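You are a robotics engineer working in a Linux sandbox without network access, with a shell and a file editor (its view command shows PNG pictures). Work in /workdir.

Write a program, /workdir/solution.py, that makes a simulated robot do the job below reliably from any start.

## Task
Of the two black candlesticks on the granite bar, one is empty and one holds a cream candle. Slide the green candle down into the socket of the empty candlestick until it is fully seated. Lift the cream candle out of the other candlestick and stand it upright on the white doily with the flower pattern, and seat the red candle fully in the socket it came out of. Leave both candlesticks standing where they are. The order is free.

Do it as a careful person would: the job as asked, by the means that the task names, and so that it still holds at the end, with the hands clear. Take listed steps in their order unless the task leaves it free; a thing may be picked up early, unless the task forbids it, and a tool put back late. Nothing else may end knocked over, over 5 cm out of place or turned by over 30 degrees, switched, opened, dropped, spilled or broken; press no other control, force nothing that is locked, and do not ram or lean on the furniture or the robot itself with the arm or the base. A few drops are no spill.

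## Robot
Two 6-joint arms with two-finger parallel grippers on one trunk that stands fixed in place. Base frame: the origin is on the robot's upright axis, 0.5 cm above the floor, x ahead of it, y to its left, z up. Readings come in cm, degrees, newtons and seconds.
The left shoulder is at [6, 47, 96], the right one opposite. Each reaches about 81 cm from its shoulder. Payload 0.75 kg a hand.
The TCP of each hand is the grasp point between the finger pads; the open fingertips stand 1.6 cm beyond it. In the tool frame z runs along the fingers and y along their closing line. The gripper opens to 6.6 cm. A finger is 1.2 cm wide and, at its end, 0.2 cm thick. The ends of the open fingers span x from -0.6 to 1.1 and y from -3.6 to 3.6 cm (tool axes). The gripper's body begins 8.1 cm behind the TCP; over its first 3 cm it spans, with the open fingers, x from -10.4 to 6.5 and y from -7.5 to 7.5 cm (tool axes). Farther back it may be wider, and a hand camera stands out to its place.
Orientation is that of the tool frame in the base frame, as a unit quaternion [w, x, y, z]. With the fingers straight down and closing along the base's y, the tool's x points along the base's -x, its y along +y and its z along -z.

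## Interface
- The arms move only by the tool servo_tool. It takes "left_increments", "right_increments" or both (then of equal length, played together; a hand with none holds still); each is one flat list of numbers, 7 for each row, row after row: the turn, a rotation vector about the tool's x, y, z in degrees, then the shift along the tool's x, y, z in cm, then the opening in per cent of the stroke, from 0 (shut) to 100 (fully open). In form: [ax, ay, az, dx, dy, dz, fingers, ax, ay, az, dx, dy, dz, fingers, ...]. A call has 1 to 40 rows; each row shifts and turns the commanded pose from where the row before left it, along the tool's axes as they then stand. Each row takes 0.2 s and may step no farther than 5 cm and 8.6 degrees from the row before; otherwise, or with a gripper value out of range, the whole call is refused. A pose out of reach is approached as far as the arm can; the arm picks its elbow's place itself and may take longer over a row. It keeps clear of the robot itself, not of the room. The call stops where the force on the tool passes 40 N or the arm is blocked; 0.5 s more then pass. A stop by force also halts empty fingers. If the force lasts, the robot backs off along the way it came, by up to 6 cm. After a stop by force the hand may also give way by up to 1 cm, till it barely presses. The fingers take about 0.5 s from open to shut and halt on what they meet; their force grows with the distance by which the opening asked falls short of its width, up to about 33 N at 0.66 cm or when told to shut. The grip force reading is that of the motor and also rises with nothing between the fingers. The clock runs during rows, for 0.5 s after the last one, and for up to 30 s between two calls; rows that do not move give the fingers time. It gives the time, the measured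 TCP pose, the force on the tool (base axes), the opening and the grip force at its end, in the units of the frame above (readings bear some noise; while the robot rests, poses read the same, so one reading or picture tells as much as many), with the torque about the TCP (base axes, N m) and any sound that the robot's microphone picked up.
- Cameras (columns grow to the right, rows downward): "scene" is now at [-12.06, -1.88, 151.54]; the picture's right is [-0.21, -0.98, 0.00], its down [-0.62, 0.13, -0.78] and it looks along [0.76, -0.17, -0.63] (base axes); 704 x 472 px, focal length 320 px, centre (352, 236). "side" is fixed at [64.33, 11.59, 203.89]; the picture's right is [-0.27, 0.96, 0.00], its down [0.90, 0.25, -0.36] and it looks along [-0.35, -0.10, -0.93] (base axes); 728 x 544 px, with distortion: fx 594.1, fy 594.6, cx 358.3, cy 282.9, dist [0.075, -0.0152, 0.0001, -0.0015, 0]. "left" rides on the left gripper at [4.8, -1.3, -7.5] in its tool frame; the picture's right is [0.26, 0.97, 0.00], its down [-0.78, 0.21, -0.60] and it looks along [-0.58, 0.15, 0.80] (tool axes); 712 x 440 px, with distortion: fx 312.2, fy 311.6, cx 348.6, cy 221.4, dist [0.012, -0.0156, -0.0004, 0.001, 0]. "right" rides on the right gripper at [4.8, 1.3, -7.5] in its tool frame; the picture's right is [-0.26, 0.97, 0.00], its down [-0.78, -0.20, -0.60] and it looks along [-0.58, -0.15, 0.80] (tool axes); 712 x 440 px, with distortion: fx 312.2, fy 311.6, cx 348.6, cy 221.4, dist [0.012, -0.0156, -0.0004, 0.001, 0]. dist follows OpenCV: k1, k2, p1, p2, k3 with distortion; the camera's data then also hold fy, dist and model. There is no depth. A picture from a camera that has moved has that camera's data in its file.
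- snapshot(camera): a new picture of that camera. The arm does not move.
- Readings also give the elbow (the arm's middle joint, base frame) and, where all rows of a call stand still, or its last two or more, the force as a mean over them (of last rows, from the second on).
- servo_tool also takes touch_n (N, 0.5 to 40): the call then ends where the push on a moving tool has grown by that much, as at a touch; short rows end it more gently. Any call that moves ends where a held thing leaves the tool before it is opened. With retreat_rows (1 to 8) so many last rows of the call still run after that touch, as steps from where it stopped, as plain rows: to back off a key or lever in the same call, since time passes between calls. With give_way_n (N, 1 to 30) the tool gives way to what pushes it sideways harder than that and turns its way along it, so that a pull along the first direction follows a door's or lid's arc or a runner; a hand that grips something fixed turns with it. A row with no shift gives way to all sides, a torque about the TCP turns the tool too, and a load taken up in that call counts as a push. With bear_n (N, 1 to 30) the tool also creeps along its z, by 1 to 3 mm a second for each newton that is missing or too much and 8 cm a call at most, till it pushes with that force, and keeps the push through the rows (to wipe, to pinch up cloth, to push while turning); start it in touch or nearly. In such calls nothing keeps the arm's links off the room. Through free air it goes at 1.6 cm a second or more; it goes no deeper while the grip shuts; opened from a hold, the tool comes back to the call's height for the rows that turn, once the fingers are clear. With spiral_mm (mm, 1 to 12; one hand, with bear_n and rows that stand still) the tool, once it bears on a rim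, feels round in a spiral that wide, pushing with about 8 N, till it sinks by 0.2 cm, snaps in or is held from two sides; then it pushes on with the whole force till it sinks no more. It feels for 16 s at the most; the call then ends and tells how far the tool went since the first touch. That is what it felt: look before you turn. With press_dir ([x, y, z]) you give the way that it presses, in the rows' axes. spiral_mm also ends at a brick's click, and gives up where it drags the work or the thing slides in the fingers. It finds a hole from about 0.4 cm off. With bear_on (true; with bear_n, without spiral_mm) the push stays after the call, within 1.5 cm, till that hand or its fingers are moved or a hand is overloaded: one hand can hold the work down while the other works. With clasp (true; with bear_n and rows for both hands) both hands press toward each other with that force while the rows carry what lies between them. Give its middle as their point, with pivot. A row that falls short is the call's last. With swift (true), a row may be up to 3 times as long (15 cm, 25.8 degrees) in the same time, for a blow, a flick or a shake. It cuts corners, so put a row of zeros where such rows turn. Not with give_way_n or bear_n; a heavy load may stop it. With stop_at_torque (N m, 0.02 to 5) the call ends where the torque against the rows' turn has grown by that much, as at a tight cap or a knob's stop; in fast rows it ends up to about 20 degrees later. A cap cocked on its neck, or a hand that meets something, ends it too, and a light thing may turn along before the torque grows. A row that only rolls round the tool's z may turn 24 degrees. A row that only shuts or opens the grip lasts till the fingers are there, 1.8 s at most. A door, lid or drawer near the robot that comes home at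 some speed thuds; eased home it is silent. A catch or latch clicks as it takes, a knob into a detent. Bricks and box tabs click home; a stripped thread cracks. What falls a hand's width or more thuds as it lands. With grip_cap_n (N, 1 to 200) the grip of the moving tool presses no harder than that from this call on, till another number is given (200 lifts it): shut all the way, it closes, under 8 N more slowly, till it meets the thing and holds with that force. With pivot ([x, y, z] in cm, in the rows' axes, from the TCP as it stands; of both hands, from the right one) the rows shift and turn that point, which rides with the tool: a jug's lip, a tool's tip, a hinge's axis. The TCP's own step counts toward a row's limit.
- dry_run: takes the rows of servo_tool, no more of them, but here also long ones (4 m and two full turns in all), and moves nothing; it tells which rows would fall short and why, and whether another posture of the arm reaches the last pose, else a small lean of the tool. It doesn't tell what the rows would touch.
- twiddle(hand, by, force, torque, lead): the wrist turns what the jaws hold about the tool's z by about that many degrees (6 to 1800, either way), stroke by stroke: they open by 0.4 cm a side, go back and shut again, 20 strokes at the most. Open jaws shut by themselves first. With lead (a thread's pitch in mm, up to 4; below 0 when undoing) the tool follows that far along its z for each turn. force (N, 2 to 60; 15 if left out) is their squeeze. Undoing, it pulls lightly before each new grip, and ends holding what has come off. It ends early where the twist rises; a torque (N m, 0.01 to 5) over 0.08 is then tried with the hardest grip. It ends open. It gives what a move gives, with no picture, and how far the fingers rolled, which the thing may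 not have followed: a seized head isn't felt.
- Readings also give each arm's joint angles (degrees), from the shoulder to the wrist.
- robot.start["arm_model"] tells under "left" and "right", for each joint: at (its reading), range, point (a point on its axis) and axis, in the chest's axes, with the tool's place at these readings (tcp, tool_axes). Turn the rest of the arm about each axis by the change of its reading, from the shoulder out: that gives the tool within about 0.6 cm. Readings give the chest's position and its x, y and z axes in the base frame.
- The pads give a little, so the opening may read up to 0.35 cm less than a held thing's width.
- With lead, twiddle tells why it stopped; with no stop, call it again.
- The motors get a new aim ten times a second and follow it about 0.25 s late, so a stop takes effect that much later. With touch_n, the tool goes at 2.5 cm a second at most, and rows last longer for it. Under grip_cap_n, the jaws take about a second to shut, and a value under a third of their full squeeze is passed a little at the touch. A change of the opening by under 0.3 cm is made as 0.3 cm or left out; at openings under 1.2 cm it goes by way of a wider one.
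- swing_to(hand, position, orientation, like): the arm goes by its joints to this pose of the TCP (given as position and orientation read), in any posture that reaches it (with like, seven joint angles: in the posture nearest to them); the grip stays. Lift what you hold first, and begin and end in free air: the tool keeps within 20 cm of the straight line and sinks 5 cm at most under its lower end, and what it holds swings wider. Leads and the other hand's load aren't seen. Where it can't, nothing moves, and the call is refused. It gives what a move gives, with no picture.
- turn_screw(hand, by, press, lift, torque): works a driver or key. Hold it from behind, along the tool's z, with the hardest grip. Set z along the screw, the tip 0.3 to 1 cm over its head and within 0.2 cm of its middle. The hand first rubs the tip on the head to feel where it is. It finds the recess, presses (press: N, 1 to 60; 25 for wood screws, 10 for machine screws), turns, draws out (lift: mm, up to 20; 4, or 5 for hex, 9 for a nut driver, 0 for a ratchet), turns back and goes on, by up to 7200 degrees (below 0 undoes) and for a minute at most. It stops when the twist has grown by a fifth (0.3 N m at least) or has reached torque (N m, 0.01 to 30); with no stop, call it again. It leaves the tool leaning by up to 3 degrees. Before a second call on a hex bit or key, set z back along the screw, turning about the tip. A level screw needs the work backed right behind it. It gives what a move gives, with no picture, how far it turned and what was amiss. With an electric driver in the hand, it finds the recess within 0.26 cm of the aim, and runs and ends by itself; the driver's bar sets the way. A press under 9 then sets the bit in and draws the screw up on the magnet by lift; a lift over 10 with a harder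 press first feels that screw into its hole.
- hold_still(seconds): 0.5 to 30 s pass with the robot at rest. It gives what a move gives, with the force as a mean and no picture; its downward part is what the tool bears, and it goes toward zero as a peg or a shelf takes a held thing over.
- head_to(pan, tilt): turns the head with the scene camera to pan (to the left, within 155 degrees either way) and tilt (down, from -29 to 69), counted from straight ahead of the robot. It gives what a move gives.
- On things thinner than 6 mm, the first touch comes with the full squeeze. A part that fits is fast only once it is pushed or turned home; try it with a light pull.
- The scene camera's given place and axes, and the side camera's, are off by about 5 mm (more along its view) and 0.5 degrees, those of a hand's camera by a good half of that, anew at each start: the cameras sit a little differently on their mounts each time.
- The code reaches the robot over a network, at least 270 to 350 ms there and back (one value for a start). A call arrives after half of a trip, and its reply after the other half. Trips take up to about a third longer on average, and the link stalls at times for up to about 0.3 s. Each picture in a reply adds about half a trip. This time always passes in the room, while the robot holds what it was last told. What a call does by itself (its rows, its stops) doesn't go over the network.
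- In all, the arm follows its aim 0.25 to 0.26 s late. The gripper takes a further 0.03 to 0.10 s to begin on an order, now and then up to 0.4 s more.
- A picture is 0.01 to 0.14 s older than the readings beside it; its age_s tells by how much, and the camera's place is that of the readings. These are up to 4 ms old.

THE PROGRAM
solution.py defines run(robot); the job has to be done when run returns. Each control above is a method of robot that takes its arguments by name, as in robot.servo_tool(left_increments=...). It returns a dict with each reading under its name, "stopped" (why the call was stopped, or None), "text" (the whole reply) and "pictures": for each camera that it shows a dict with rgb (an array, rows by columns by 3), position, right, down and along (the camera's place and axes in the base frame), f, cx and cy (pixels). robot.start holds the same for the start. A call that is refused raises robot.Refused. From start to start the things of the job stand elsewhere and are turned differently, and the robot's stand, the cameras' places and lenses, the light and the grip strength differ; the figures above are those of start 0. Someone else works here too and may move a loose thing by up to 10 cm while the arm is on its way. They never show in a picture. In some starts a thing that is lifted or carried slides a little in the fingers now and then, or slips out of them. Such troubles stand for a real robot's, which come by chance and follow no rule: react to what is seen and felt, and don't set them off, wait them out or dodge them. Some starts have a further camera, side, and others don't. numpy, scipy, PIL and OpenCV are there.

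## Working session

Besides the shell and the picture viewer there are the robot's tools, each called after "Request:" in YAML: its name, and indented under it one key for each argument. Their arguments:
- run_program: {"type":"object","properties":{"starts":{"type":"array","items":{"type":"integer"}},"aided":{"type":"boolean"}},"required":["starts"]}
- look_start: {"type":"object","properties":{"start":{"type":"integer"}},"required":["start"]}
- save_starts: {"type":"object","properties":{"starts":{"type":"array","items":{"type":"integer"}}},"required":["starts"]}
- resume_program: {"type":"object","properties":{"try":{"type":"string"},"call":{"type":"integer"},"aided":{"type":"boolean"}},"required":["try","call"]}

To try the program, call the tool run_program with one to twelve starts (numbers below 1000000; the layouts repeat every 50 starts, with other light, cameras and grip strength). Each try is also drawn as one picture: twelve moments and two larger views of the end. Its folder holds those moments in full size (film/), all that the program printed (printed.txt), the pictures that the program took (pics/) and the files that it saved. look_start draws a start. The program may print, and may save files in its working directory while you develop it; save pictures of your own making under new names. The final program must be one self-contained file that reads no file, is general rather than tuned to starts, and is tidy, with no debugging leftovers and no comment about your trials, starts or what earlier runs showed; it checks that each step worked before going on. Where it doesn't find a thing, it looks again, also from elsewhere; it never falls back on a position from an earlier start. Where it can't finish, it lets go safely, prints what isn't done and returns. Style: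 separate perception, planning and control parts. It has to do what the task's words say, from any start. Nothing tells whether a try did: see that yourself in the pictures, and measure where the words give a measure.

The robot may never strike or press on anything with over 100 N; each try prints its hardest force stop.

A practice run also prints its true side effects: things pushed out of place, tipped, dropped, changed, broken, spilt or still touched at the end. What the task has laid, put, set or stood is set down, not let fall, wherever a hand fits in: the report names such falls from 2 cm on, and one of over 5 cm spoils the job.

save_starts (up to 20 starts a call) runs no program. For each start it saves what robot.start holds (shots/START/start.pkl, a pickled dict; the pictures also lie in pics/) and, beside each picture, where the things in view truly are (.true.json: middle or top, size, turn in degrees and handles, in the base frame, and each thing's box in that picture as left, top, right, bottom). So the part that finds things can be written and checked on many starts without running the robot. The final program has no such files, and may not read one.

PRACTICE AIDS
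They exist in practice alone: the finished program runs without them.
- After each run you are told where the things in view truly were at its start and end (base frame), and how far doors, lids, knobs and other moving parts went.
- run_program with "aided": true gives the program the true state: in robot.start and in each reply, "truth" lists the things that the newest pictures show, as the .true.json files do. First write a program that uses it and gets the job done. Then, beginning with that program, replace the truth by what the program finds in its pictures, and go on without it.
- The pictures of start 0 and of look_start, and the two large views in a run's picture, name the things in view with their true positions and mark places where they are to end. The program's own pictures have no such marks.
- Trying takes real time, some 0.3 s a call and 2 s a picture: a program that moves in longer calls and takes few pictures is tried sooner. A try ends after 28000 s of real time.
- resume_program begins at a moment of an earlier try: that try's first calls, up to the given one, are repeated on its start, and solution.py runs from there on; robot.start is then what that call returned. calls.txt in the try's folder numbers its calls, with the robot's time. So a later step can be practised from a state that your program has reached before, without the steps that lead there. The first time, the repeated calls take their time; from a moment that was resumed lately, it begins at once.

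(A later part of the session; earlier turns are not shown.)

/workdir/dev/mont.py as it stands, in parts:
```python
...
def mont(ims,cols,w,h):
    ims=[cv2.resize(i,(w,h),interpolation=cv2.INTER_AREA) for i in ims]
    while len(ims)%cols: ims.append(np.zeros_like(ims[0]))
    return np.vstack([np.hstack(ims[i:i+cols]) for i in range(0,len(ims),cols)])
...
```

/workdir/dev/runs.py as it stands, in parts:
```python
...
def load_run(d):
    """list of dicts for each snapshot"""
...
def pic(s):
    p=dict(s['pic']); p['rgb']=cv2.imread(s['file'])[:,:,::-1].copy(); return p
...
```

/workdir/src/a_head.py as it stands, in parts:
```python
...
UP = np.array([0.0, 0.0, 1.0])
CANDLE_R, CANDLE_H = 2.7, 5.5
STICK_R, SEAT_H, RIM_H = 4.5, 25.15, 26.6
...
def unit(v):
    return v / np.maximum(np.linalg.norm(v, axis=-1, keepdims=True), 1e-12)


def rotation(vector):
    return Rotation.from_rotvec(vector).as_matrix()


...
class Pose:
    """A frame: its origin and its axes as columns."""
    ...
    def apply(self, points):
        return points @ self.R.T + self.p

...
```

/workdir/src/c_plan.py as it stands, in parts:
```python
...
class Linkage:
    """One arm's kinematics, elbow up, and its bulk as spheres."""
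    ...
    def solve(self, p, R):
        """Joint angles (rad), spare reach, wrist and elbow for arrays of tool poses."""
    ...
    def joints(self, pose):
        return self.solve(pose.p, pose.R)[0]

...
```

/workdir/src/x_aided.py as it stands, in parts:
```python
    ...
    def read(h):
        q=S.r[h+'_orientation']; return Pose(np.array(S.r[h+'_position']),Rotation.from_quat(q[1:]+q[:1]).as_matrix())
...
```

View /workdir/dev/m.png

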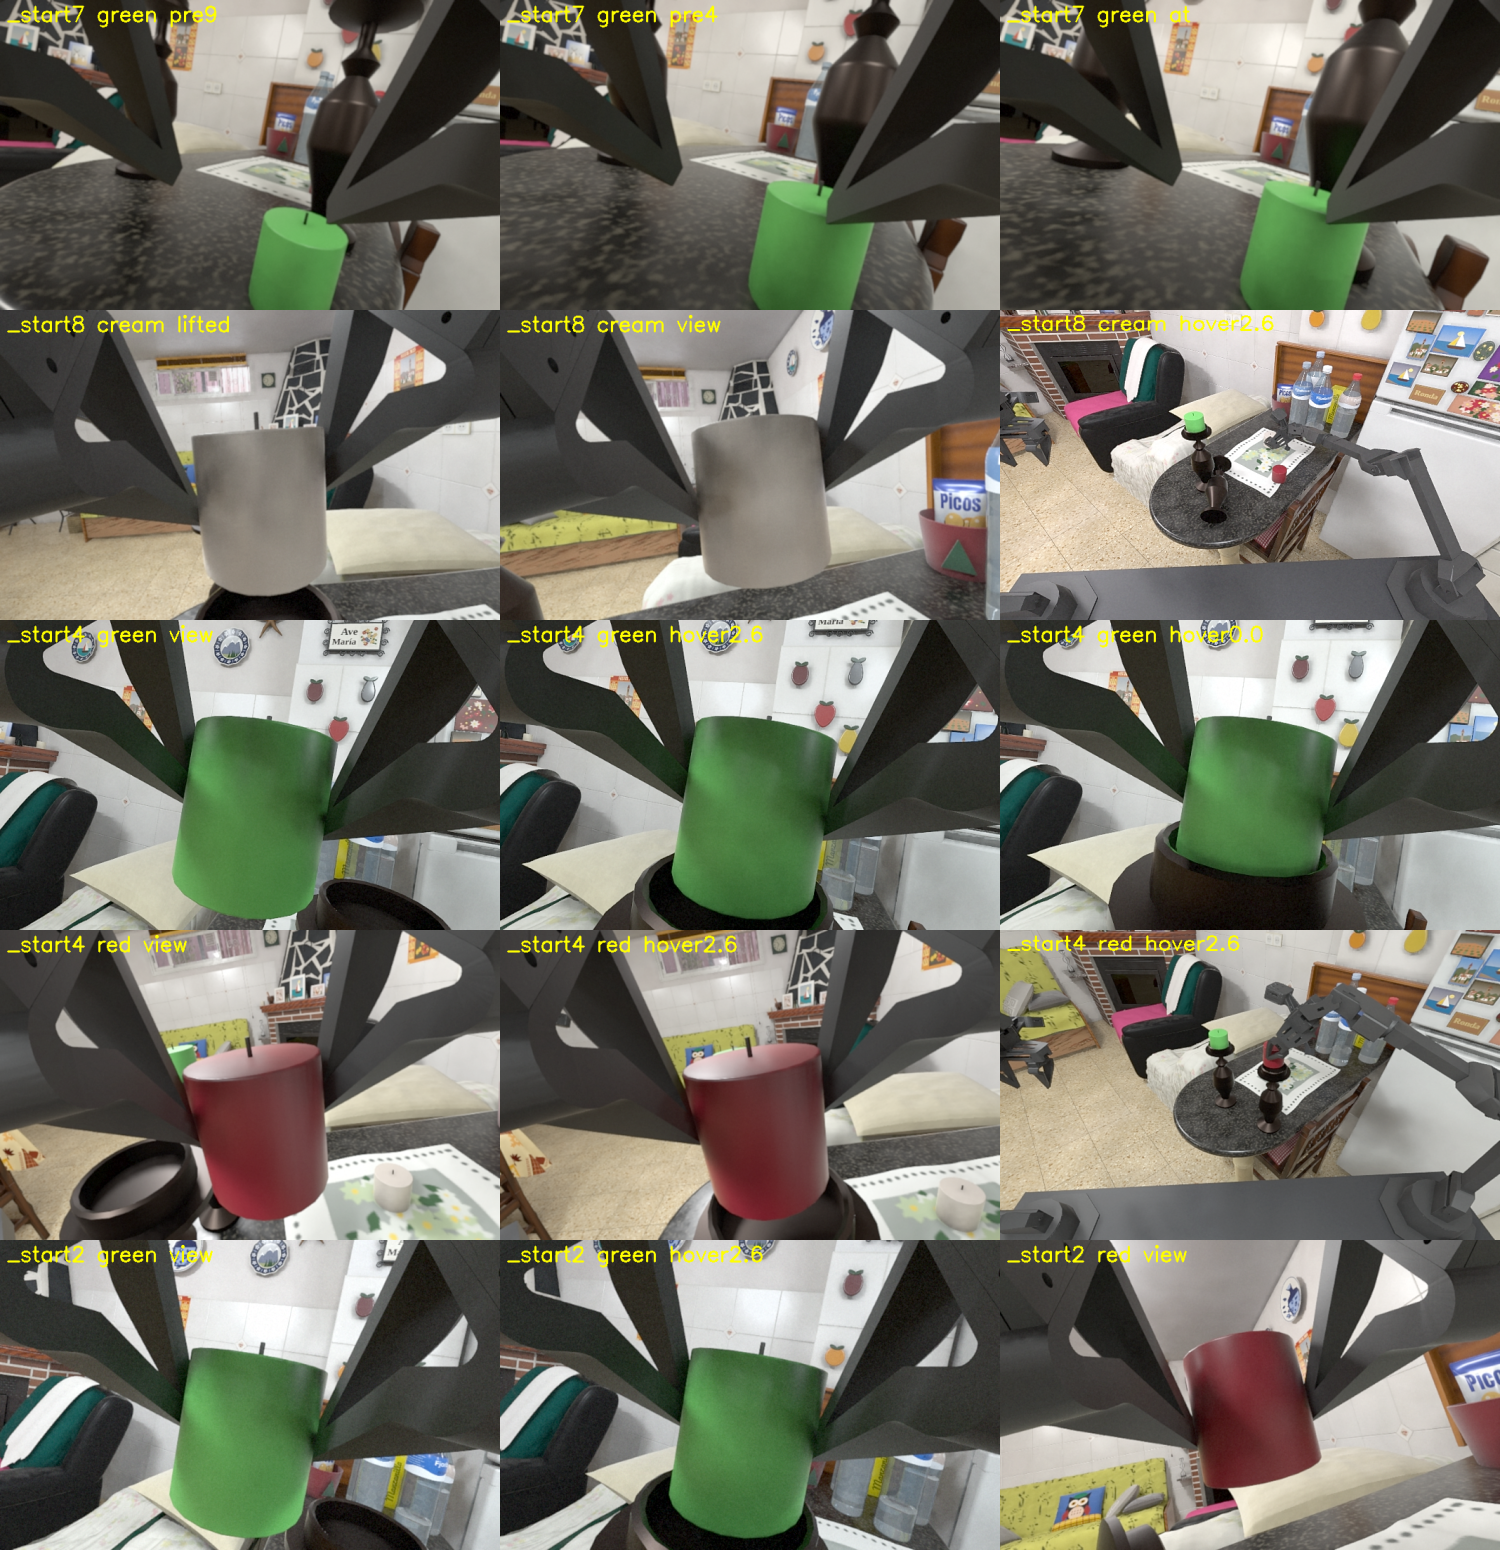

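```bash
cd /workdir; python3 - <<'E'
import sys; sys.path.insert(0,'dev')
from runs import *; from mont import mont
exec(open('src/a_head.py').read()+open('src/c_plan.py').read())
np.set_printoptions(precision=1,suppress=True,linewidth=200)
log,S=load_run('runs/005_start7'); print([ (s['tag'],s['truth'][0]['centre'],s['read']['left_joint angles']) for s in S[:4]])
for d,col in [('runs/005_start8','cream'),('runs/005_start2','red')]:
    log,S=load_run(d); L=Linkage('right',log[0][2])
    i=[i for i,l in enumerate(log) if l[0]=='note' and l[1]=='cmd' and l[2]['col']==col and l[2]['label']=='held'][0]
    P=Pose(log[i][2]['p'],log[i][2]['R']); rows=np.array(log[i+1][1]['right_increments']).reshape(-1,7)
    print(log[i-1][2]['clock'],log[i+1][2]['clock'],len(rows),[t['top'] for t in log[i-1][2]['truth'] if 'top' in t],[t['top'] for t in log[i+1][2]['truth'] if 'top' in t])
    for k,r in enumerate(rows):
        P=P@Pose(r[3:6],rotation(np.radians(r[:3])))
        if k%3==0: print(k+1,P.p,np.degrees(L.joints(P)))
    print(log[i+1][2]['right_position'],log[i+1][2]['right_joint angles'])
ims=[cv2.imread(f) for f in sorted(glob.glob('runs/005_start8/film/*'))[4:7]+sorted(glob.glob('runs/005_start2/film/*'))[8:11]]
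cv2.imwrite('dev/m.png',mont(ims,3,560,350))
E
ls runs/005_start8/film runs/005_start2/film | tr '\n' ' '
```

```text
[('survey', [29.0, 7.1, 89.0], [-0.1, -19.3, 0.0, 90.9, 0.1, 108.9, -0.2]), ('green pre9', [29.0, 7.1, 89.0], [78.4, -6.1, 0.0, 129.7, -63.4, 34.6, 90.3]), ('green pre4', [29.5, 6.6, 89.0], [74.6, 1.6, 0.0, 127.5, -72.3, 29.6, 97.4]), ('green at', [33.1, 3.6, 89.0], [70.7, 8.2, 0.0, 121.6, -81.8, 25.6, 105.4])]
84.5 88.9 28 [[47.8, 12.5, 111.6]] [[47.8, 12.5, 111.6], [55.2, 2.5, 90.9]]
1 [ 39.8  -3.2 119.5] [52.3 22.6 50.6  0.3 58.8 -0.3]
4 [ 42.9  -4.2 116.8] [48.9 23.6 54.6  1.  53.8 -1.3]
7 [ 46.1  -5.3 114. ] [45.7 25.6 57.2  1.6 49.2 -2.1]
10 [ 49.2  -6.4 111.2] [42.7 28.3 58.5  2.  45.2 -2.7]
13 [ 52.4  -7.5 108.4] [39.9 31.7 58.6  2.3 41.7 -3.1]
16 [ 55.5  -8.5 105.7] [37.3 35.8 57.5  2.4 38.7 -3.2]
19 [ 58.7  -9.6 102.9] [34.9 40.6 55.1  2.2 36.4 -3. ]
22 [ 61.8 -10.7 100.1] [32.7 46.  51.2  1.8 34.8 -2.4]
25 [ 65.  -11.8  97.4] [30.7 52.1 45.7  1.  34.2 -1.3]
28 [ 68.2 -12.9  94.6] [28.8 59.3 37.8  0.  35.  -0. ]
[54.64, -9.26, 110.82] [37.6, 19.9, 0.0, 68.3, 0.8, 39.8, -2.3]
128.6 135.1 26 [[57.9, 16.3, 111.3], [65.7, 1.3, 90.7]] [[57.9, 16.3, 111.3], [65.7, 1.3, 90.7]]
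1 [ 56.7 -16.2  96.2] [ 44.4  40.1  78.7 -81.7  43.  105.2]
4 [ 57.9 -14.9  98.1] [ 44.2  40.8  73.3 -77.2  42.6  98.2]
7 [ 59.  -13.7  99.9] [ 43.7  41.6  68.4 -73.   41.2  91.2]
10 [ 60.1 -12.6 101.3] [ 42.5  41.8  65.  -69.   37.1  83.7]
13 [ 61.2 -11.6 102.8] [ 41.3  42.5  61.  -62.9  33.3  74.5]
16 [ 62.8  -9.7 103.9] [ 39.6  45.2  54.3 -51.8  28.9  59.6]
19 [ 64.5  -7.9 105. ] [ 38.   48.9  45.5 -35.3  27.   39.9]
22 [ 65.4  -7.4 103.5] [ 35.6  51.   44.9 -19.8  21.6  22. ]
25 [ 66.1  -7.6 100.6] [32.9 52.8 47.   5.1 16.2 -5.6]
[66.55, -7.58, 98.5] [31.1, 44.0, 0.0, 57.5, 24.9, 16.8, -28.4]
runs/005_start2/film: 00_0s.png 01_14s.png 02_26s.png 03_39s.png 04_57s.png 05_75s.png 06_88s.png 07_98s.png 08_117s.png 09_142s.png 10_154s.png 11_167s.png  runs/005_start8/film: 00_0s.png 01_14s.png 02_20s.png 03_39s.png 04_45s.png 05_59s.png 06_72s.png 07_95s.png 08_105s.png 09_125s.png 10_144s.png 11_157s.png 
```

View /workdir/dev/m.png

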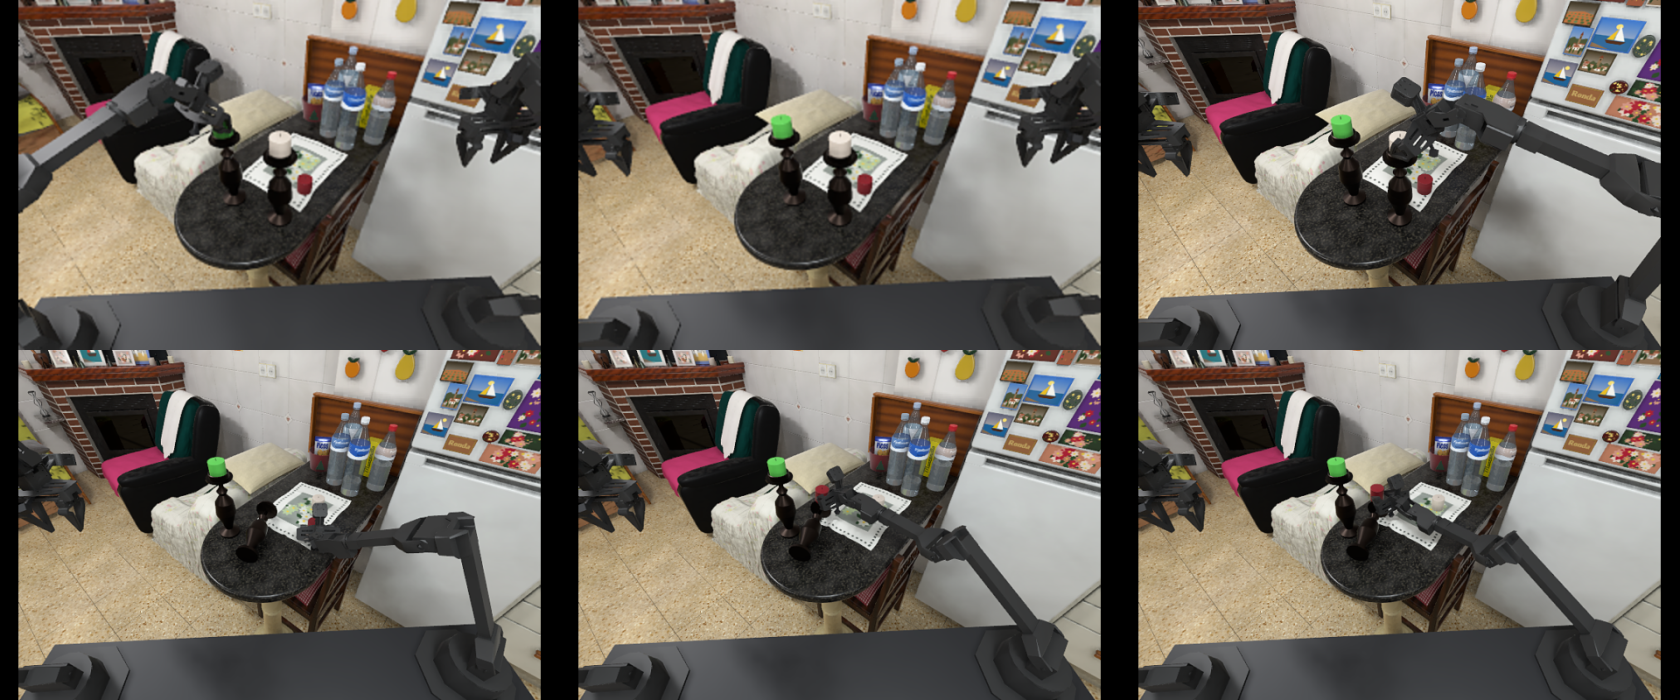

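```bash
cd /workdir; cat > src/b1_view.py <<'E'
# ---------------------------------------------------------------- perception

# Turned shapes, as (radius, height) from the foot up.
CANDLE_SHAPE = np.array([(0, 0), (CANDLE_R, 0), (CANDLE_R, CANDLE_H), (0, CANDLE_H)])
STICK_SHAPE = np.array([(0, 0), (4.5, 0), (4.5, 0.8), (1.5, 3.2), (3.0, 9.5), (4.0, 13.0), (3.3, 16.5), (1.2, 19.5),
                        (2.0, 21.0), (0.9, 22.5), (0.9, 24.7), (4.5, 24.7), (4.5, 25.1), (3.55, 25.1),
                        (3.55, RIM_H), (0, RIM_H)])


@dataclass
class Body:
    """A turned shape in space."""
    shape: np.ndarray
    foot: np.ndarray
    axis: np.ndarray = field(default_factory=UP.copy)

    def frame(self, eye):
        """The eye's distance from the axis and its height, and the level directions toward and across it."""
        height = (eye - self.foot) @ self.axis
        out = eye - self.foot - height * self.axis
        return np.linalg.norm(out), height, unit(out), np.cross(self.axis, unit(out))

    def rings(self, eye):
        _, _, toward, across = self.frame(eye)
        angle = np.linspace(0, 2 * np.pi, 40, endpoint=False)[:, None]
        circle = np.cos(angle) * toward + np.sin(angle) * across
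        return self.foot + self.shape[:, 1, None, None] * self.axis + self.shape[:, 0, None, None] * circle

    def contour(self, eye, step):
        """Points where sight lines graze the surface, step radians apart, with tangents and outward directions."""
        far, height, toward, across = self.frame(eye)
        r, h = self.shape.T
        along = unit(np.diff(self.shape, axis=0))
        normal = np.column_stack([along[:, 1], -along[:, 0]])
        level = normal[:, 0] * r[:-1] - normal[:, 1] * (height - h[:-1])
        spacing = step * np.hypot(far, height - h)
        rows = []
        for i in range(1, len(r) - 1):
            if along[i - 1] @ normal[i] > 1e-3:
                angle = np.linspace(0, 2 * np.pi, int(2 * np.pi * r[i] / spacing[i]) + 4, endpoint=False)
                faces = normal[i - 1:i + 1, :1] * far * np.cos(angle) > level[i - 1:i + 1, None]
                rows += [(r[i], h[i], a, 0, 0, 1, *(normal[i - 1] + normal[i])) for a in angle[faces[0] != faces[1]]]
            if abs(level[i]) < normal[i, 0] * far:
                angle = np.arccos(level[i] / (normal[i, 0] * far))
                length = np.hypot(r[i + 1] - r[i], h[i + 1] - h[i])
                count = int(length * far / np.hypot(far, height - h[i]) / spacing[i])
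                rows += [(*(self.shape[i] + along[i] * length * (k + 0.5) / count), a, *along[i], 0, *normal[i])
                         for k in range(count) for a in (angle, -angle)]
        r, h, angle, t_out, t_up, t_round, n_out, n_up = np.array(rows).reshape(-1, 8).T[..., None]
        out = np.cos(angle) * toward + np.sin(angle) * across
        return (self.foot + r * out + h * self.axis,
                t_out * out + t_up * self.axis + t_round * np.cross(self.axis, out),
                n_out * out + n_up * self.axis)


class View:
    """A picture, freed of lens distortion, and its camera."""

    def __init__(self, picture):
        self.focal = np.array([picture["f"], picture.get("fy", picture["f"])])
        self.centre = np.array([picture["cx"], picture["cy"]]) - 0.5
        axes = np.column_stack([picture["right"], picture["down"], picture["along"]])
        self.stated = Pose(np.array(picture["position"], float), Rotation.from_matrix(axes).as_matrix())
        self.rgb = np.asarray(picture["rgb"], np.float32)
        self.height, self.width = self.rgb.shape[:2]
        self.valid = np.ones((self.height, self.width), np.uint8)
        if picture.get("dist") is not None:
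            K = np.array([[self.focal[0], 0, self.centre[0]], [0, self.focal[1], self.centre[1]], [0, 0, 1]])
            maps = cv2.initUndistortRectifyMap(K, np.array(picture["dist"], float), None, K,
                                               (self.width, self.height), cv2.CV_32FC1)
            self.rgb = cv2.remap(self.rgb, *maps, cv2.INTER_LINEAR, borderMode=cv2.BORDER_REPLICATE)
            self.valid = cv2.remap(self.valid, *maps, cv2.INTER_NEAREST)
        self.tone = np.sqrt(cv2.GaussianBlur(self.rgb, (0, 0), 0.7) + 4)

    def project(self, camera, points):
        local = (points - camera.p) @ camera.R
        return self.centre + self.focal * local[..., :2] / np.maximum(local[..., 2:], 0.3)

    def rays(self, camera, pixels):
        flat = (np.asarray(pixels, float) - self.centre) / self.focal
        return unit(np.concatenate([flat, np.ones(flat.shape[:-1] + (1,))], -1)) @ camera.R.T

    def sample(self, image, pixels, border=cv2.BORDER_CONSTANT):
        grid = pixels.reshape(-1, pixels.shape[-2], 2).astype(np.float32)
        if not grid.size:
            return np.zeros(pixels.shape[:-1] + image.shape[2:], image.dtype)
        values = cv2.remap(image, grid, None, cv2.INTER_LINEAR, borderMode=border)
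        return values.reshape(pixels.shape[:-1] + image.shape[2:])

    def cover(self, camera, solids):
        """The mask of convex solids, each given by its corners."""
        mask = np.zeros((self.height, self.width), np.uint8)
        for corners in solids:
            if ((corners - camera.p) @ camera.R[:, 2]).max() > 1:
                pixels = np.clip(self.project(camera, corners), -8000, 8000)
                cv2.fillConvexPoly(mask, cv2.convexHull(np.round(pixels * 4).astype(np.int32)), 1, shift=2)
        return mask

    def silhouette(self, camera, body):
        rings = body.rings(camera.p)
        return self.cover(camera, np.concatenate([rings[1:-2], rings[2:-1]], 1))

    def edge_frames(self, camera, points, tangents, outward):
        """Pixels and outward picture normals of contour points."""
        pixels = self.project(camera, points)
        run = unit(self.project(camera, points + 0.01 * tangents) - pixels)
        normals = np.stack([run[:, 1], -run[:, 0]], -1)
        plane = np.cross(points - camera.p, tangents)
        plane = unit(plane * np.sign((plane * outward).sum(-1, keepdims=True)))
        away = self.project(camera, points + 0.01 * plane) - pixels
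        return pixels, normals * np.sign((normals * away).sum(-1, keepdims=True))

    def outline(self, camera, body, hidden=None, spacing=3.0):
        """Points, pixels and normals of the part of a body's silhouette that shows."""
        points, tangents, outward = body.contour(camera.p, spacing / self.focal[0])
        pixels, normals = self.edge_frames(camera, points, tangents, outward)
        shown = self.sample(self.silhouette(camera, body), pixels + 2.5 * normals) == 0
        for side in (-3, 3):
            shown &= self.sample(self.valid, pixels + side * normals) > 0
        if hidden is not None:
            shown &= self.sample(hidden, pixels) == 0
        return points[shown], pixels[shown], normals[shown]

    def nearest_edges(self, pixels, normals, reach):
        """For each outline pixel, the offset along its normal to the likeliest edge, and how distinct that is."""
        offsets = np.arange(-np.ceil(2 * reach) - 2, np.ceil(2 * reach) + 2.1, 0.5)
        lines = pixels[:, None] + offsets[:, None] * normals[:, None]
        run = normals[:, None, ::-1] * [1, -1]
        tones = sum(self.sample(self.tone, lines + k * run, cv2.BORDER_REPLICATE) for k in (-1, 0, 1)) / 3
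        slope = np.linalg.norm(tones[:, 2:] - tones[:, :-2], axis=-1)
        steep = np.linalg.norm(tones[:, 2:] ** 2 - tones[:, :-2] ** 2, axis=-1)
        before, here, after = steep[:, :-2], steep[:, 1:-1], steep[:, 2:]
        distinct = slope[:, 1:-1] ** 2 / (slope[:, 1:-1] ** 2 + 0.45 ** 2)
        merit = ((here >= before) & (here > after)) * distinct * slope[:, 1:-1] ** 0.25
        best = (merit * np.exp(-0.5 * (offsets[2:-2] / reach) ** 2)).argmax(1)
        pick = np.arange(len(best)), best
        bend = np.minimum(before[pick] - 2 * here[pick] + after[pick], -1e-6)
        fine = np.clip(0.25 * (before[pick] - after[pick]) / bend, -0.25, 0.25)
        return offsets[2:-2][best] + fine, distinct[pick] * (merit[pick] > 0)


E
cat > dev/prof0.py <<'E'
import sys; sys.path.insert(0,'dev')
from runs import *; from mont import mont
exec(open('src/a_head.py').read()+open('src/b1_view.py').read())
from scipy.optimize import least_squares
# rectify the candlestick into its own axial plane, pose from hand-picked points
log,S=load_run('runs/004_start0'); s=S[1]; v=View(pic(s))
im=(255*(v.rgb[:,:,::-1]/255)**.5).astype(np.uint8)
cv2.imwrite('dev/m.png',cv2.resize(im[100:440,230:450],None,fx=4,fy=4,interpolation=cv2.INTER_CUBIC))
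E
python3 dev/prof0.py
```

```text
(no output)
```

View /workdir/dev/m.png

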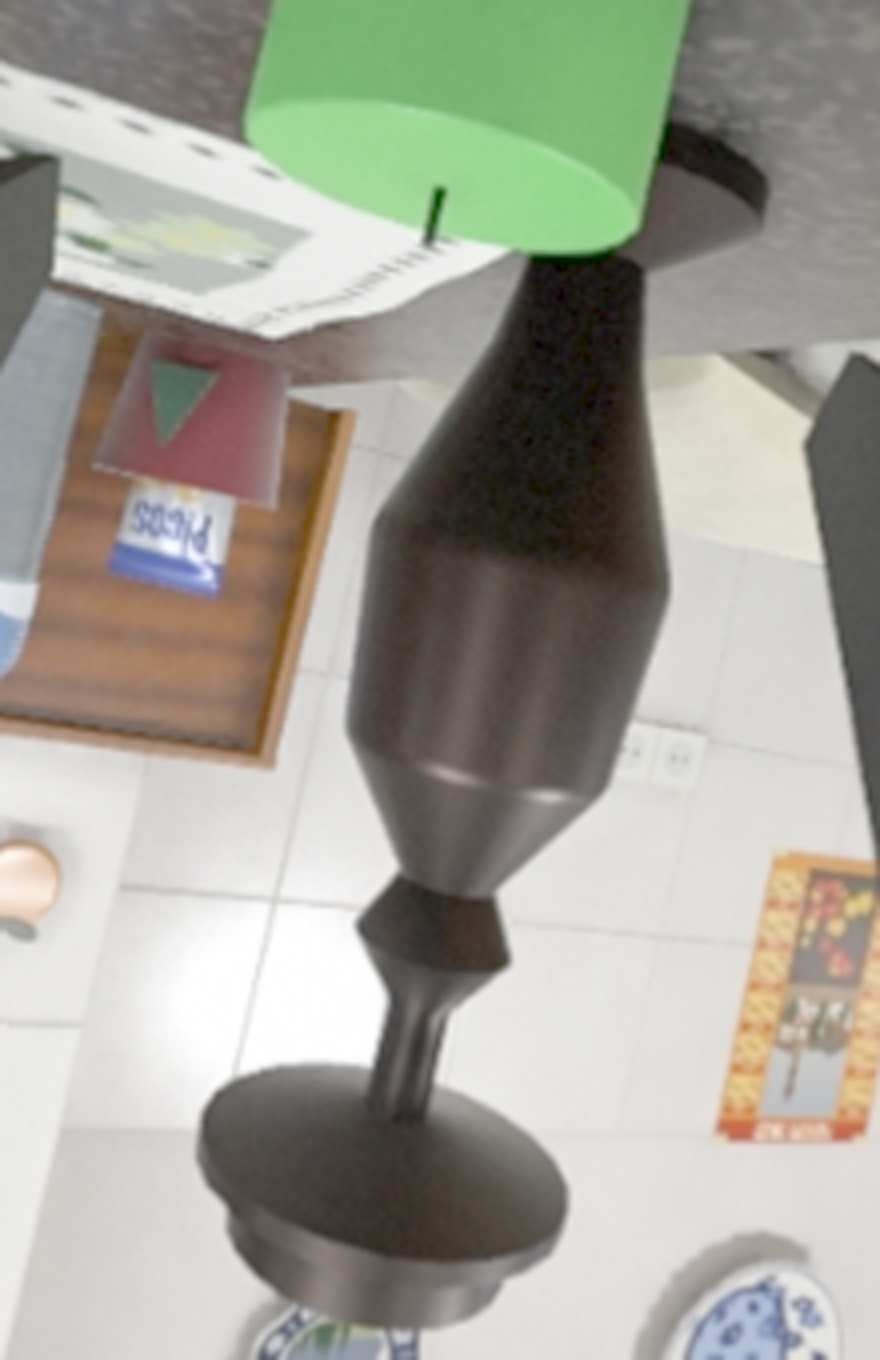

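```bash
cd /workdir; python3 - <<'E'
import re
s=open('src/b1_view.py').read()
a=s.index('STICK_SHAPE ='); b=s.index('@dataclass')
s=s[:a]+'''STICK_SHAPE = np.array([(0, 0), (4.2, 0), (4.2, 0.8), (1.35, 2.65), (1.8, 5.2), (3.6, 9.8), (3.2, 14.6), (1.2, 17.7),
                        (1.9, 19.0), (0.7, 20.5), (0.7, 23.2), (4.5, 24.6), (4.5, 25.0), (3.4, 25.0),
                        (3.4, RIM_H), (0, RIM_H)])


'''+s[b:]
open('src/b1_view.py','w').write(s)
E
cat > dev/off.py <<'E'
import sys; sys.path.insert(0,'/workdir/dev')
from runs import *; from mont import mont
exec(''.join(open('/workdir/src/'+f).read() for f in['a_head.py','b1_view.py','c_plan.py']))
np.set_printoptions(precision=2,suppress=True,linewidth=200)
def read(r,h):
    q=r[h+'_orientation']; return Pose(np.array(r[h+'_position']),Rotation.from_quat(q[1:]+q[:1]).as_matrix())
def fingers(tool,w):
    f=np.array([(1.1,-.3,2.1),(-1,-.3,2.1),(1.1,.6,2.1),(2.6,-.3,-4.3),(3.2,-.3,-5.6),(-2.2,-.3,-6.5),(2.6,2.2,-4.3),(3.2,2.2,-5.6),(-2.2,2.2,-6.5),(2,0,-7.5)])
    return [tool.apply((f+[0,w/2,0])*[1,s,1]) for s in(1,-1)]
def twisted(cam,x,c): R=rotation(x[3:]); return Pose(c+R@(cam.p-c)+x[:3],R@cam.R)
def outlines(v,cam,bodies,hid,spacing=3):
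    out=[]; h=hid.copy()
    for b in sorted(bodies,key=lambda b:np.linalg.norm((b.foot-cam.p)[:2])-(b.shape is CANDLE_SHAPE)):
        P,px,n=v.outline(cam,b,h,spacing)
        if b.shape is CANDLE_SHAPE and b.foot[2]>105: k=P[:,2]>b.foot[2]+2.2; P,px,n=P[k],px[k],n[k]
        out.append((b,P,px,n)); h|=cv2.dilate(v.silhouette(cam,b),np.ones((5,5)))
    return out
def refine(v,cam0,c,sig,x,bodies,hid,reaches=(6,4,3,2,1.5,1.2,1.2)):
    for reach in reaches:
        cam=twisted(cam0,x,c); O=outlines(v,cam,bodies,hid); P,px,n=[np.concatenate([o[i] for o in O]) for i in(1,2,3)]
        if len(P)<10: return x,0,None,O
        e,d=v.nearest_edges(px,n,reach)
        g=np.stack([((v.project(cam,P+.001*a)-px)*n).sum(1)/.001 for a in np.eye(3)],1); J=-np.c_[g,np.cross(P-c,g)]
        dx=np.zeros(6)
        for it in range(4):
            w=d/(1+((e-J@dx)/(.5*reach))**2)**2/2
            H=(J.T*w)@J+np.diag(1/sig**2); dx=np.linalg.solve(H,(J.T*w)@e-x/sig**2)
        x=x+dx
    return x,(d*np.exp(-.5*(e/.6)**2)).sum()/(len(e)+30),np.linalg.inv(H),O
def search(v,cam0,c,sig,bodies,hid):
    gx,gy=[cv2.Sobel(v.tone,cv2.CV_32F,*o)/8 for o in((1,0),(0,1))]; maps=[]
    for a in np.arange(8)*np.pi/8:
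        m=np.maximum(np.linalg.norm(gx*np.cos(a)+gy*np.sin(a),axis=2)-np.linalg.norm(gy*np.cos(a)-gx*np.sin(a),axis=2),0).astype(np.float32); m=m*m/(m*m+.4); m[hid>0]=.1
        maps.append(cv2.GaussianBlur(cv2.dilate(m,np.ones((7,7))),(0,0),2))
    rng=np.random.default_rng(0); X=rng.standard_normal((6000,6))*sig*[.5,.5,.5,.8,.8,.8]; sc=[]
    v2=View.__new__(View); v2.__dict__=dict(v.__dict__); v2.centre=v.centre+60; v2.height+=120; v2.width+=120; v2.valid=np.ones((v2.height,v2.width),np.uint8)
    O=outlines(v2,cam0,bodies,v2.valid*0,7); P,px,n=[np.concatenate([o[i] for o in O]) for i in(1,2,3)]
    if len(P)<10: return None
    b=np.round(np.arctan2(n[:,1],n[:,0])/np.pi*8).astype(int)%8; maps=np.pad(np.array(maps),((0,0),(1,1),(1,1)),constant_values=.2)
    R=rotation(X[:,3:]); Q=(P[None]-c-X[:,None,:3])@R+c; uv=np.round(v.project(cam0,Q)).astype(int)+1
    sc=maps[b[None],uv[...,1].clip(0,v.height+1),uv[...,0].clip(0,v.width+1)].mean(1)
    return max((refine(v,cam0,c,sig,X[i],bodies,hid) for i in np.argsort(-sc)[:4]),key=lambda r:r[1])
def draw(v,O,hid=None,flip=False):
    im=(255*(v.rgb[:,:,::-1]/255)**.6).astype(np.uint8).copy()
    if hid is not None: im[hid>0,0]=150
    for o in O:
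        for p in o[2]: cv2.circle(im,tuple(np.round(p*4).astype(int).tolist()),4,(0,255,255),-1,shift=2)
    return im[::-1,::-1].copy() if flip else im
def bodies_of(truth):
    B=[Body(CANDLE_SHAPE,np.array(t['centre'])-2.75*UP) for t in truth if t['name']=='votive candle' and t['tilt']<8]
    return B+[Body(STICK_SHAPE,np.array(t['top'])-SEAT_H*UP) for t in truth if 'top' in t and t['top'][2]>105]
if __name__=='__main__':
  res=[];ims=[]
  for d in sys.argv[1:]:
    log,S=load_run(d)
    for s in S:
        h=s['cam']
        if h=='scene' or not any(k in s['tag'] for k in('pre','back',' at')): continue
        v=View(pic(s)); T=read(s['read'],h); c=T.apply(np.array([0,0,-20.])); sig=np.r_[1,1,1,np.radians([3,3,3])]
        hid=v.cover(v.stated,fingers(T,s['read'][h+'_grip_width'])); B=bodies_of(s['truth'])
        r=search(v,v.stated,c,sig,B,hid)
        if r is None or r[2] is None: continue
        x,q,C,O=r; Tt=twisted(T,x,c)
        print(d[-7:],s['tag'].ljust(11),h[0],'q%.2f'%q,'wrist',x[:3],'rot(tool)',np.degrees(T.R.T@x[3:]),'sd',np.degrees(np.sqrt(np.diag(C)[3:].max())).round(2),'tcp',Tt.p-T.p,np.round(s['read'][h+'_joint angles'])[[1,3,4,5,6]])
        res.append(dict(s=s,x=x,c=c,C=C,q=q,d=d)); ims.append(draw(v,O,hid,True))
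  pickle.dump(res,open('dev/off.pkl','wb')); cv2.imwrite('dev/m.png',mont(ims[::3][:12],3,500,310))
E
time python3 dev/off.py runs/005_start4 runs/005_start7 runs/005_start2 runs/005_start8 runs/004_start0
```

```text
_start4 green pre9  l q0.45 wrist [ 0.93 -0.38 -0.09] rot(tool) [2.38 0.69 3.94] sd 0.12 tcp [ 0.1  -0.41 -0.32] [   4.  122.   84.   25. -104.]
_start4 green pre4  l q0.50 wrist [ 0.79 -0.32 -0.04] rot(tool) [2.46 0.69 4.08] sd 0.11 tcp [-0.07 -0.35 -0.26] [  12.  118.   94.   23. -111.]
_start4 green at    l q0.43 wrist [ 0.43 -0.62  0.19] rot(tool) [1.75 1.49 3.96] sd 0.12 tcp [-0.21 -0.44 -0.25] [  20.  110.   98.   21. -114.]
_start4 green back  l q0.58 wrist [ 0.55 -0.5  -0.01] rot(tool) [-0.95  0.86  3.17] sd 0.31 tcp [ 0.66 -0.13 -0.24] [ 2. 71. -1. 52. -0.]
_start4 cream pre9  r q0.60 wrist [-0.17 -0.18 -0.07] rot(tool) [-1.17  0.16 -0.42] sd 0.18 tcp [-0.52  0.04 -0.11] [-8. 74. -1. 75. -0.]
_start4 cream pre4  r q0.64 wrist [-0.1  -0.17 -0.07] rot(tool) [-1.11  0.18 -0.27] sd 0.14 tcp [-0.43  0.03 -0.12] [-5. 76. -0. 68. -0.]
_start4 cream at    r q0.58 wrist [-1.03  0.67 -0.09] rot(tool) [2.61 0.32 4.6 ] sd 0.33 tcp [-0.4   0.01 -0.16] [-1. 79. -0. 62. -0.]
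_start4 cream back  r q0.58 wrist [ 0.04 -0.25  0.26] rot(tool) [-0.51  0.37  1.23] sd 2.19 tcp [-0.14 -0.16  0.18] [ 29.  74.  16.  40. -25.]
_start4 red pre9    r q0.69 wrist [-0.   -0.55  0.14] rot(tool) [-1.09 -0.27  0.54] sd 0.3 tcp [-0.21 -0.22  0.2 ] [  3. 109.  17.  36. -29.]
_start4 red pre4    r q0.71 wrist [-0.01 -0.58  0.02] rot(tool) [-0.98 -0.37  0.66] sd 0.31 tcp [-0.16 -0.26  0.09] [  8. 108.  18.  31. -30.]
_start4 red at      r q0.61 wrist [-0.06 -0.46 -0.02] rot(tool) [-0.52 -0.29  0.72] sd 0.24 tcp [-0.12 -0.27  0.04] [ 16. 105.  20.  26. -31.]
_start4 red back    r q0.53 wrist [-0.12 -0.16  0.05] rot(tool) [-1.3   0.3  -0.74] sd 0.11 tcp [-0.53  0.05 -0.01] [-2. 64. -0. 84. -0.]
_start7 green pre9  l q0.30 wrist [ 0.73  0.33 -1.21] rot(tool) [-4.66 -0.83 -3.59] sd 0.13 tcp [ 1.76  1.59 -0.98] [ -6. 130. -63.  35.  90.]
_start7 green pre4  l q0.44 wrist [ 2.12  0.26 -0.24] rot(tool) [-3.52  1.45 -4.01] sd 0.29 tcp [ 2.51  1.47 -0.61] [  2. 128. -72.  30.  97.]
_start7 green at    l q0.35 wrist [ 1.43  1.01 -1.24] rot(tool) [-3.33 -1.47 -3.64] sd 0.19 tcp [ 2.34  1.82 -0.88] [  8. 122. -82.  26. 105.]
_start7 green back  l q0.32 wrist [-0.09  0.36 -0.21] rot(tool) [ 1.26 -0.13 -2.42] sd 1.85 tcp [-0.27 -0.04 -0.16] [ -2.  69.  10.  68. -13.]
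_start7 cream pre9  r q0.57 wrist [ 0.35 -0.14  0.08] rot(tool) [-1.    0.97  0.14] sd 0.17 tcp [-0.06 -0.13 -0.17] [-2. 76. -2. 59.  1.]
_start7 cream pre4  r q0.55 wrist [0.08 0.11 0.02] rot(tool) [0.1  0.94 1.15] sd 0.26 tcp [-0.02 -0.1  -0.21] [ 3. 75. -1. 54.  0.]
_start7 cream at    r q0.52 wrist [ 0.22 -0.15 -0.02] rot(tool) [-0.23  0.61  1.16] sd 2.37 tcp [ 0.07 -0.23 -0.18] [ 9. 74. -1. 50.  0.]
_start7 cream back  r q0.53 wrist [ 0.34 -0.29  0.28] rot(tool) [-0.22  1.08  2.25] sd 2.03 tcp [ 0.08 -0.37  0.01] [ 33.  79.  14.  24. -18.]
_start7 red pre9    r q0.50 wrist [ 0.65 -0.69  0.26] rot(tool) [-1.6  -0.43  1.07] sd 0.11 tcp [ 0.21 -0.32  0.37] [ 12. 103.  44.  35. -66.]
_start7 red pre4    r q0.56 wrist [ 0.59 -0.66  0.17] rot(tool) [-1.41 -0.5   1.08] sd 0.08 tcp [ 0.22 -0.31  0.3 ] [ 19. 100.  47.  31. -68.]
_start7 red at      r q0.59 wrist [ 0.53 -0.58  0.05] rot(tool) [-1.19 -0.53  0.98] sd 0.08 tcp [ 0.23 -0.26  0.18] [ 26.  95.  49.  28. -69.]
_start7 red back    r q0.52 wrist [ 0.55 -0.44  0.1 ] rot(tool) [-1.71  0.87  0.29] sd 0.11 tcp [-0.08 -0.3  -0.1 ] [ 4. 63. -0. 72.  0.]
_start2 green pre9  l q0.46 wrist [0.71 0.05 0.03] rot(tool) [-1.3   1.21  0.78] sd 0.11 tcp [ 0.63  0.57 -0.29] [ 11. 113. -69.  32.  92.]
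_start2 green pre4  l q0.44 wrist [0.9  0.36 0.35] rot(tool) [-0.79  1.66  0.71] sd 0.14 tcp [ 0.67  0.76 -0.09] [ 18. 108. -74.  29.  96.]
_start2 green at    l q0.52 wrist [0.82 0.36 0.19] rot(tool) [-0.83  1.22  0.61] sd 0.13 tcp [ 0.68  0.73 -0.13] [ 26. 101. -77.  26.  97.]
_start2 green back  l q0.62 wrist [ 0.22 -0.28  0.27] rot(tool) [0.1  0.67 0.51] sd 1.95 tcp [ 0.07 -0.23  0.09] [ 6. 67. -1. 57.  1.]
_start2 cream pre9  r q0.64 wrist [-1.11 -0.32 -0.34] rot(tool) [-0.17 -2.25 -1.16] sd 0.17 tcp [-0.85  0.04  0.31] [-11.  92.  -2.  44.   1.]
_start2 cream pre4  r q0.63 wrist [-0.92 -0.27 -0.  ] rot(tool) [-0.17 -1.44 -0.88] sd 0.16 tcp [-0.77 -0.02  0.41] [-4. 90. -0. 40.  0.]
_start2 cream at    r q0.55 wrist [-0.46 -1.17 -0.39] rot(tool) [-2.45 -2.5  -2.59] sd 0.16 tcp [-0.76 -0.23  0.33] [ 2. 87. -0. 36.  0.]
_start2 cream back  r q0.34 wrist [-0.3  -1.   -0.36] rot(tool) [1.66 1.26 2.63] sd 0.7 tcp [-0.03 -1.57 -0.73] [ 39.  73.  60.  40. -80.]
_start2 red pre9    r q0.67 wrist [-1.26  0.3  -0.37] rot(tool) [-0.11  2.39 -0.48] sd 1.29 tcp [-1.64  0.37 -1.11] [ 22. 106. -86.  50. 119.]
_start2 red pre4    r q0.73 wrist [-1.12  0.16 -0.29] rot(tool) [-0.15  2.73 -0.34] sd 1.95 tcp [-1.56  0.24 -1.14] [ 27. 102. -89.  47. 119.]
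_start2 red at      r q0.61 wrist [-1.3   0.11 -0.7 ] rot(tool) [ 0.01  1.38 -0.03] sd 2.18 tcp [-1.52  0.13 -1.13] [ 34.  95. -91.  43. 119.]
_start8 green pre9  l q0.43 wrist [-0.62 -0.38  0.07] rot(tool) [-2.16 -0.1   0.86] sd 0.09 tcp [ 0.12 -0.22  0.12] [ -8. 126.  41.  38. -68.]
_start8 green pre4  l q0.49 wrist [-0.7  -0.38 -0.04] rot(tool) [-2.17 -0.23  0.44] sd 0.08 tcp [ 0.04 -0.25  0.02] [ -1. 126.  47.  30. -72.]
_start8 green at    l q0.59 wrist [-0.52 -0.27 -0.21] rot(tool) [-1.47 -0.45  1.25] sd 0.09 tcp [ 0.   -0.27 -0.1 ] [  7. 123.  54.  25. -78.]
_start8 green back  l q0.68 wrist [-0.83 -0.43  0.11] rot(tool) [-1.43 -2.03 -0.18] sd 0.36 tcp [-0.09 -0.39  0.56] [ 6. 60.  0. 77. -1.]
_start8 cream pre9  r q0.67 wrist [-0.43  0.4   0.12] rot(tool) [ 1.84  1.55 -6.89] sd 0.19 tcp [-0.1  -0.29 -0.23] [-2. 76. -1. 60.  1.]
_start8 cream pre4  r q0.63 wrist [-0.48  0.46  0.11] rot(tool) [ 1.74  1.62 -7.01] sd 0.15 tcp [-0.18 -0.22 -0.26] [ 3. 75. -1. 55.  1.]
_start8 cream at    r q0.53 wrist [-0.6   0.45  0.13] rot(tool) [ 1.63  1.56 -7.29] sd 0.15 tcp [-0.32 -0.19 -0.22] [ 8. 74. -1. 51.  1.]
_start8 cream back  r q0.28 wrist [-0.79 -0.43 -1.75] rot(tool) [ 1.9   4.55 -3.55] sd 1.92 tcp [-1.1  -1.61 -2.96] [ 32.  84.  45.  17. -53.]
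_start8 red pre9    r q0.59 wrist [-0.75  0.76  0.05] rot(tool) [-1.45 -2.22 -6.27] sd 0.46 tcp [-0.43  1.25  0.76] [ 19. 107. -83.  58. 121.]
_start8 red pre4    r q0.61 wrist [-0.73  0.84 -0.03] rot(tool) [-1.35 -2.16 -6.42] sd 0.29 tcp [-0.42  1.3   0.67] [ 23. 103. -86.  54. 122.]
_start8 red at      r q0.40 wrist [-0.52  0.85  0.27] rot(tool) [-1.42 -1.52 -6.37] sd 0.26 tcp [-0.28  1.33  0.76] [ 29.  98. -89.  50. 122.]
_start8 red back    r q0.41 wrist [-0.66  0.95 -1.11] rot(tool) [-1.39  2.41 -4.27] sd 1.41 tcp [-1.2   0.73 -1.89] [ 37.  60.  63.  47. -77.]
_start0 green pre9  l q0.51 wrist [-0.8   0.05 -0.13] rot(tool) [ 0.14  1.27 -1.09] sd 0.11 tcp [-1.07  0.11 -0.47] [ -4. 130. -74.  34. 100.]
_start0 green pre4  l q0.51 wrist [-0.76  0.22 -0.24] rot(tool) [ 0.22  1.14 -1.29] sd 0.09 tcp [-1.02  0.24 -0.55] [  5. 127. -84.  30. 109.]
_start0 green at    l q0.49 wrist [-0.36  0.53 -0.06] rot(tool) [ 1.    2.01 -1.15] sd 0.18 tcp [-0.91  0.38 -0.61] [ 13. 122. -92.  27. 115.]
_start0 cream pre9  r q0.59 wrist [-0.83  0.39 -0.67] rot(tool) [ 1.03 -0.01 -2.33] sd 0.2 tcp [-0.55  0.16 -0.65] [-14.  84.  -1.  66.   0.]
_start0 cream pre4  r q0.61 wrist [-0.82  0.33 -0.68] rot(tool) [ 0.84  0.05 -2.29] sd 0.15 tcp [-0.6   0.13 -0.68] [-10.  86.  -1.  60.   0.]
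_start0 cream at    r q0.55 wrist [-0.64  0.56 -0.45] rot(tool) [ 0.77  1.06 -2.21] sd 0.19 tcp [-0.59  0.18 -0.7 ] [-4. 87. -1. 54.  0.]
_start0 red pre9    r q0.29 wrist [-1.09  0.23  0.47] rot(tool) [-6.22 -0.4   3.73] sd 0.26 tcp [-2.37  1.98  0.69] [-80. 156.  31.  36. -32.]
_start0 red pre4    r q0.29 wrist [-0.43  0.89 -1.4 ] rot(tool) [-6.7  -1.8  -2.84] sd 0.37 tcp [-1.76  2.83 -0.82] [-68. 156.  10.  17. -11.]
_start0 red at      r q0.39 wrist [-0.05  0.69 -0.84] rot(tool) [ 0.29  0.44 -2.46] sd 0.74 tcp [-0.02  0.57 -0.99] [-53. 156.  11.   4. -12.]
_start0 red back    r q0.44 wrist [-0.09 -0.   -0.1 ] rot(tool) [0.48 1.59 0.08] sd 0.39 tcp [-0.14 -0.23 -0.63] [-87. 145.  39.  59. -33.]
real	0m25.829s
user	0m24.858s
sys	0m1.252s
```

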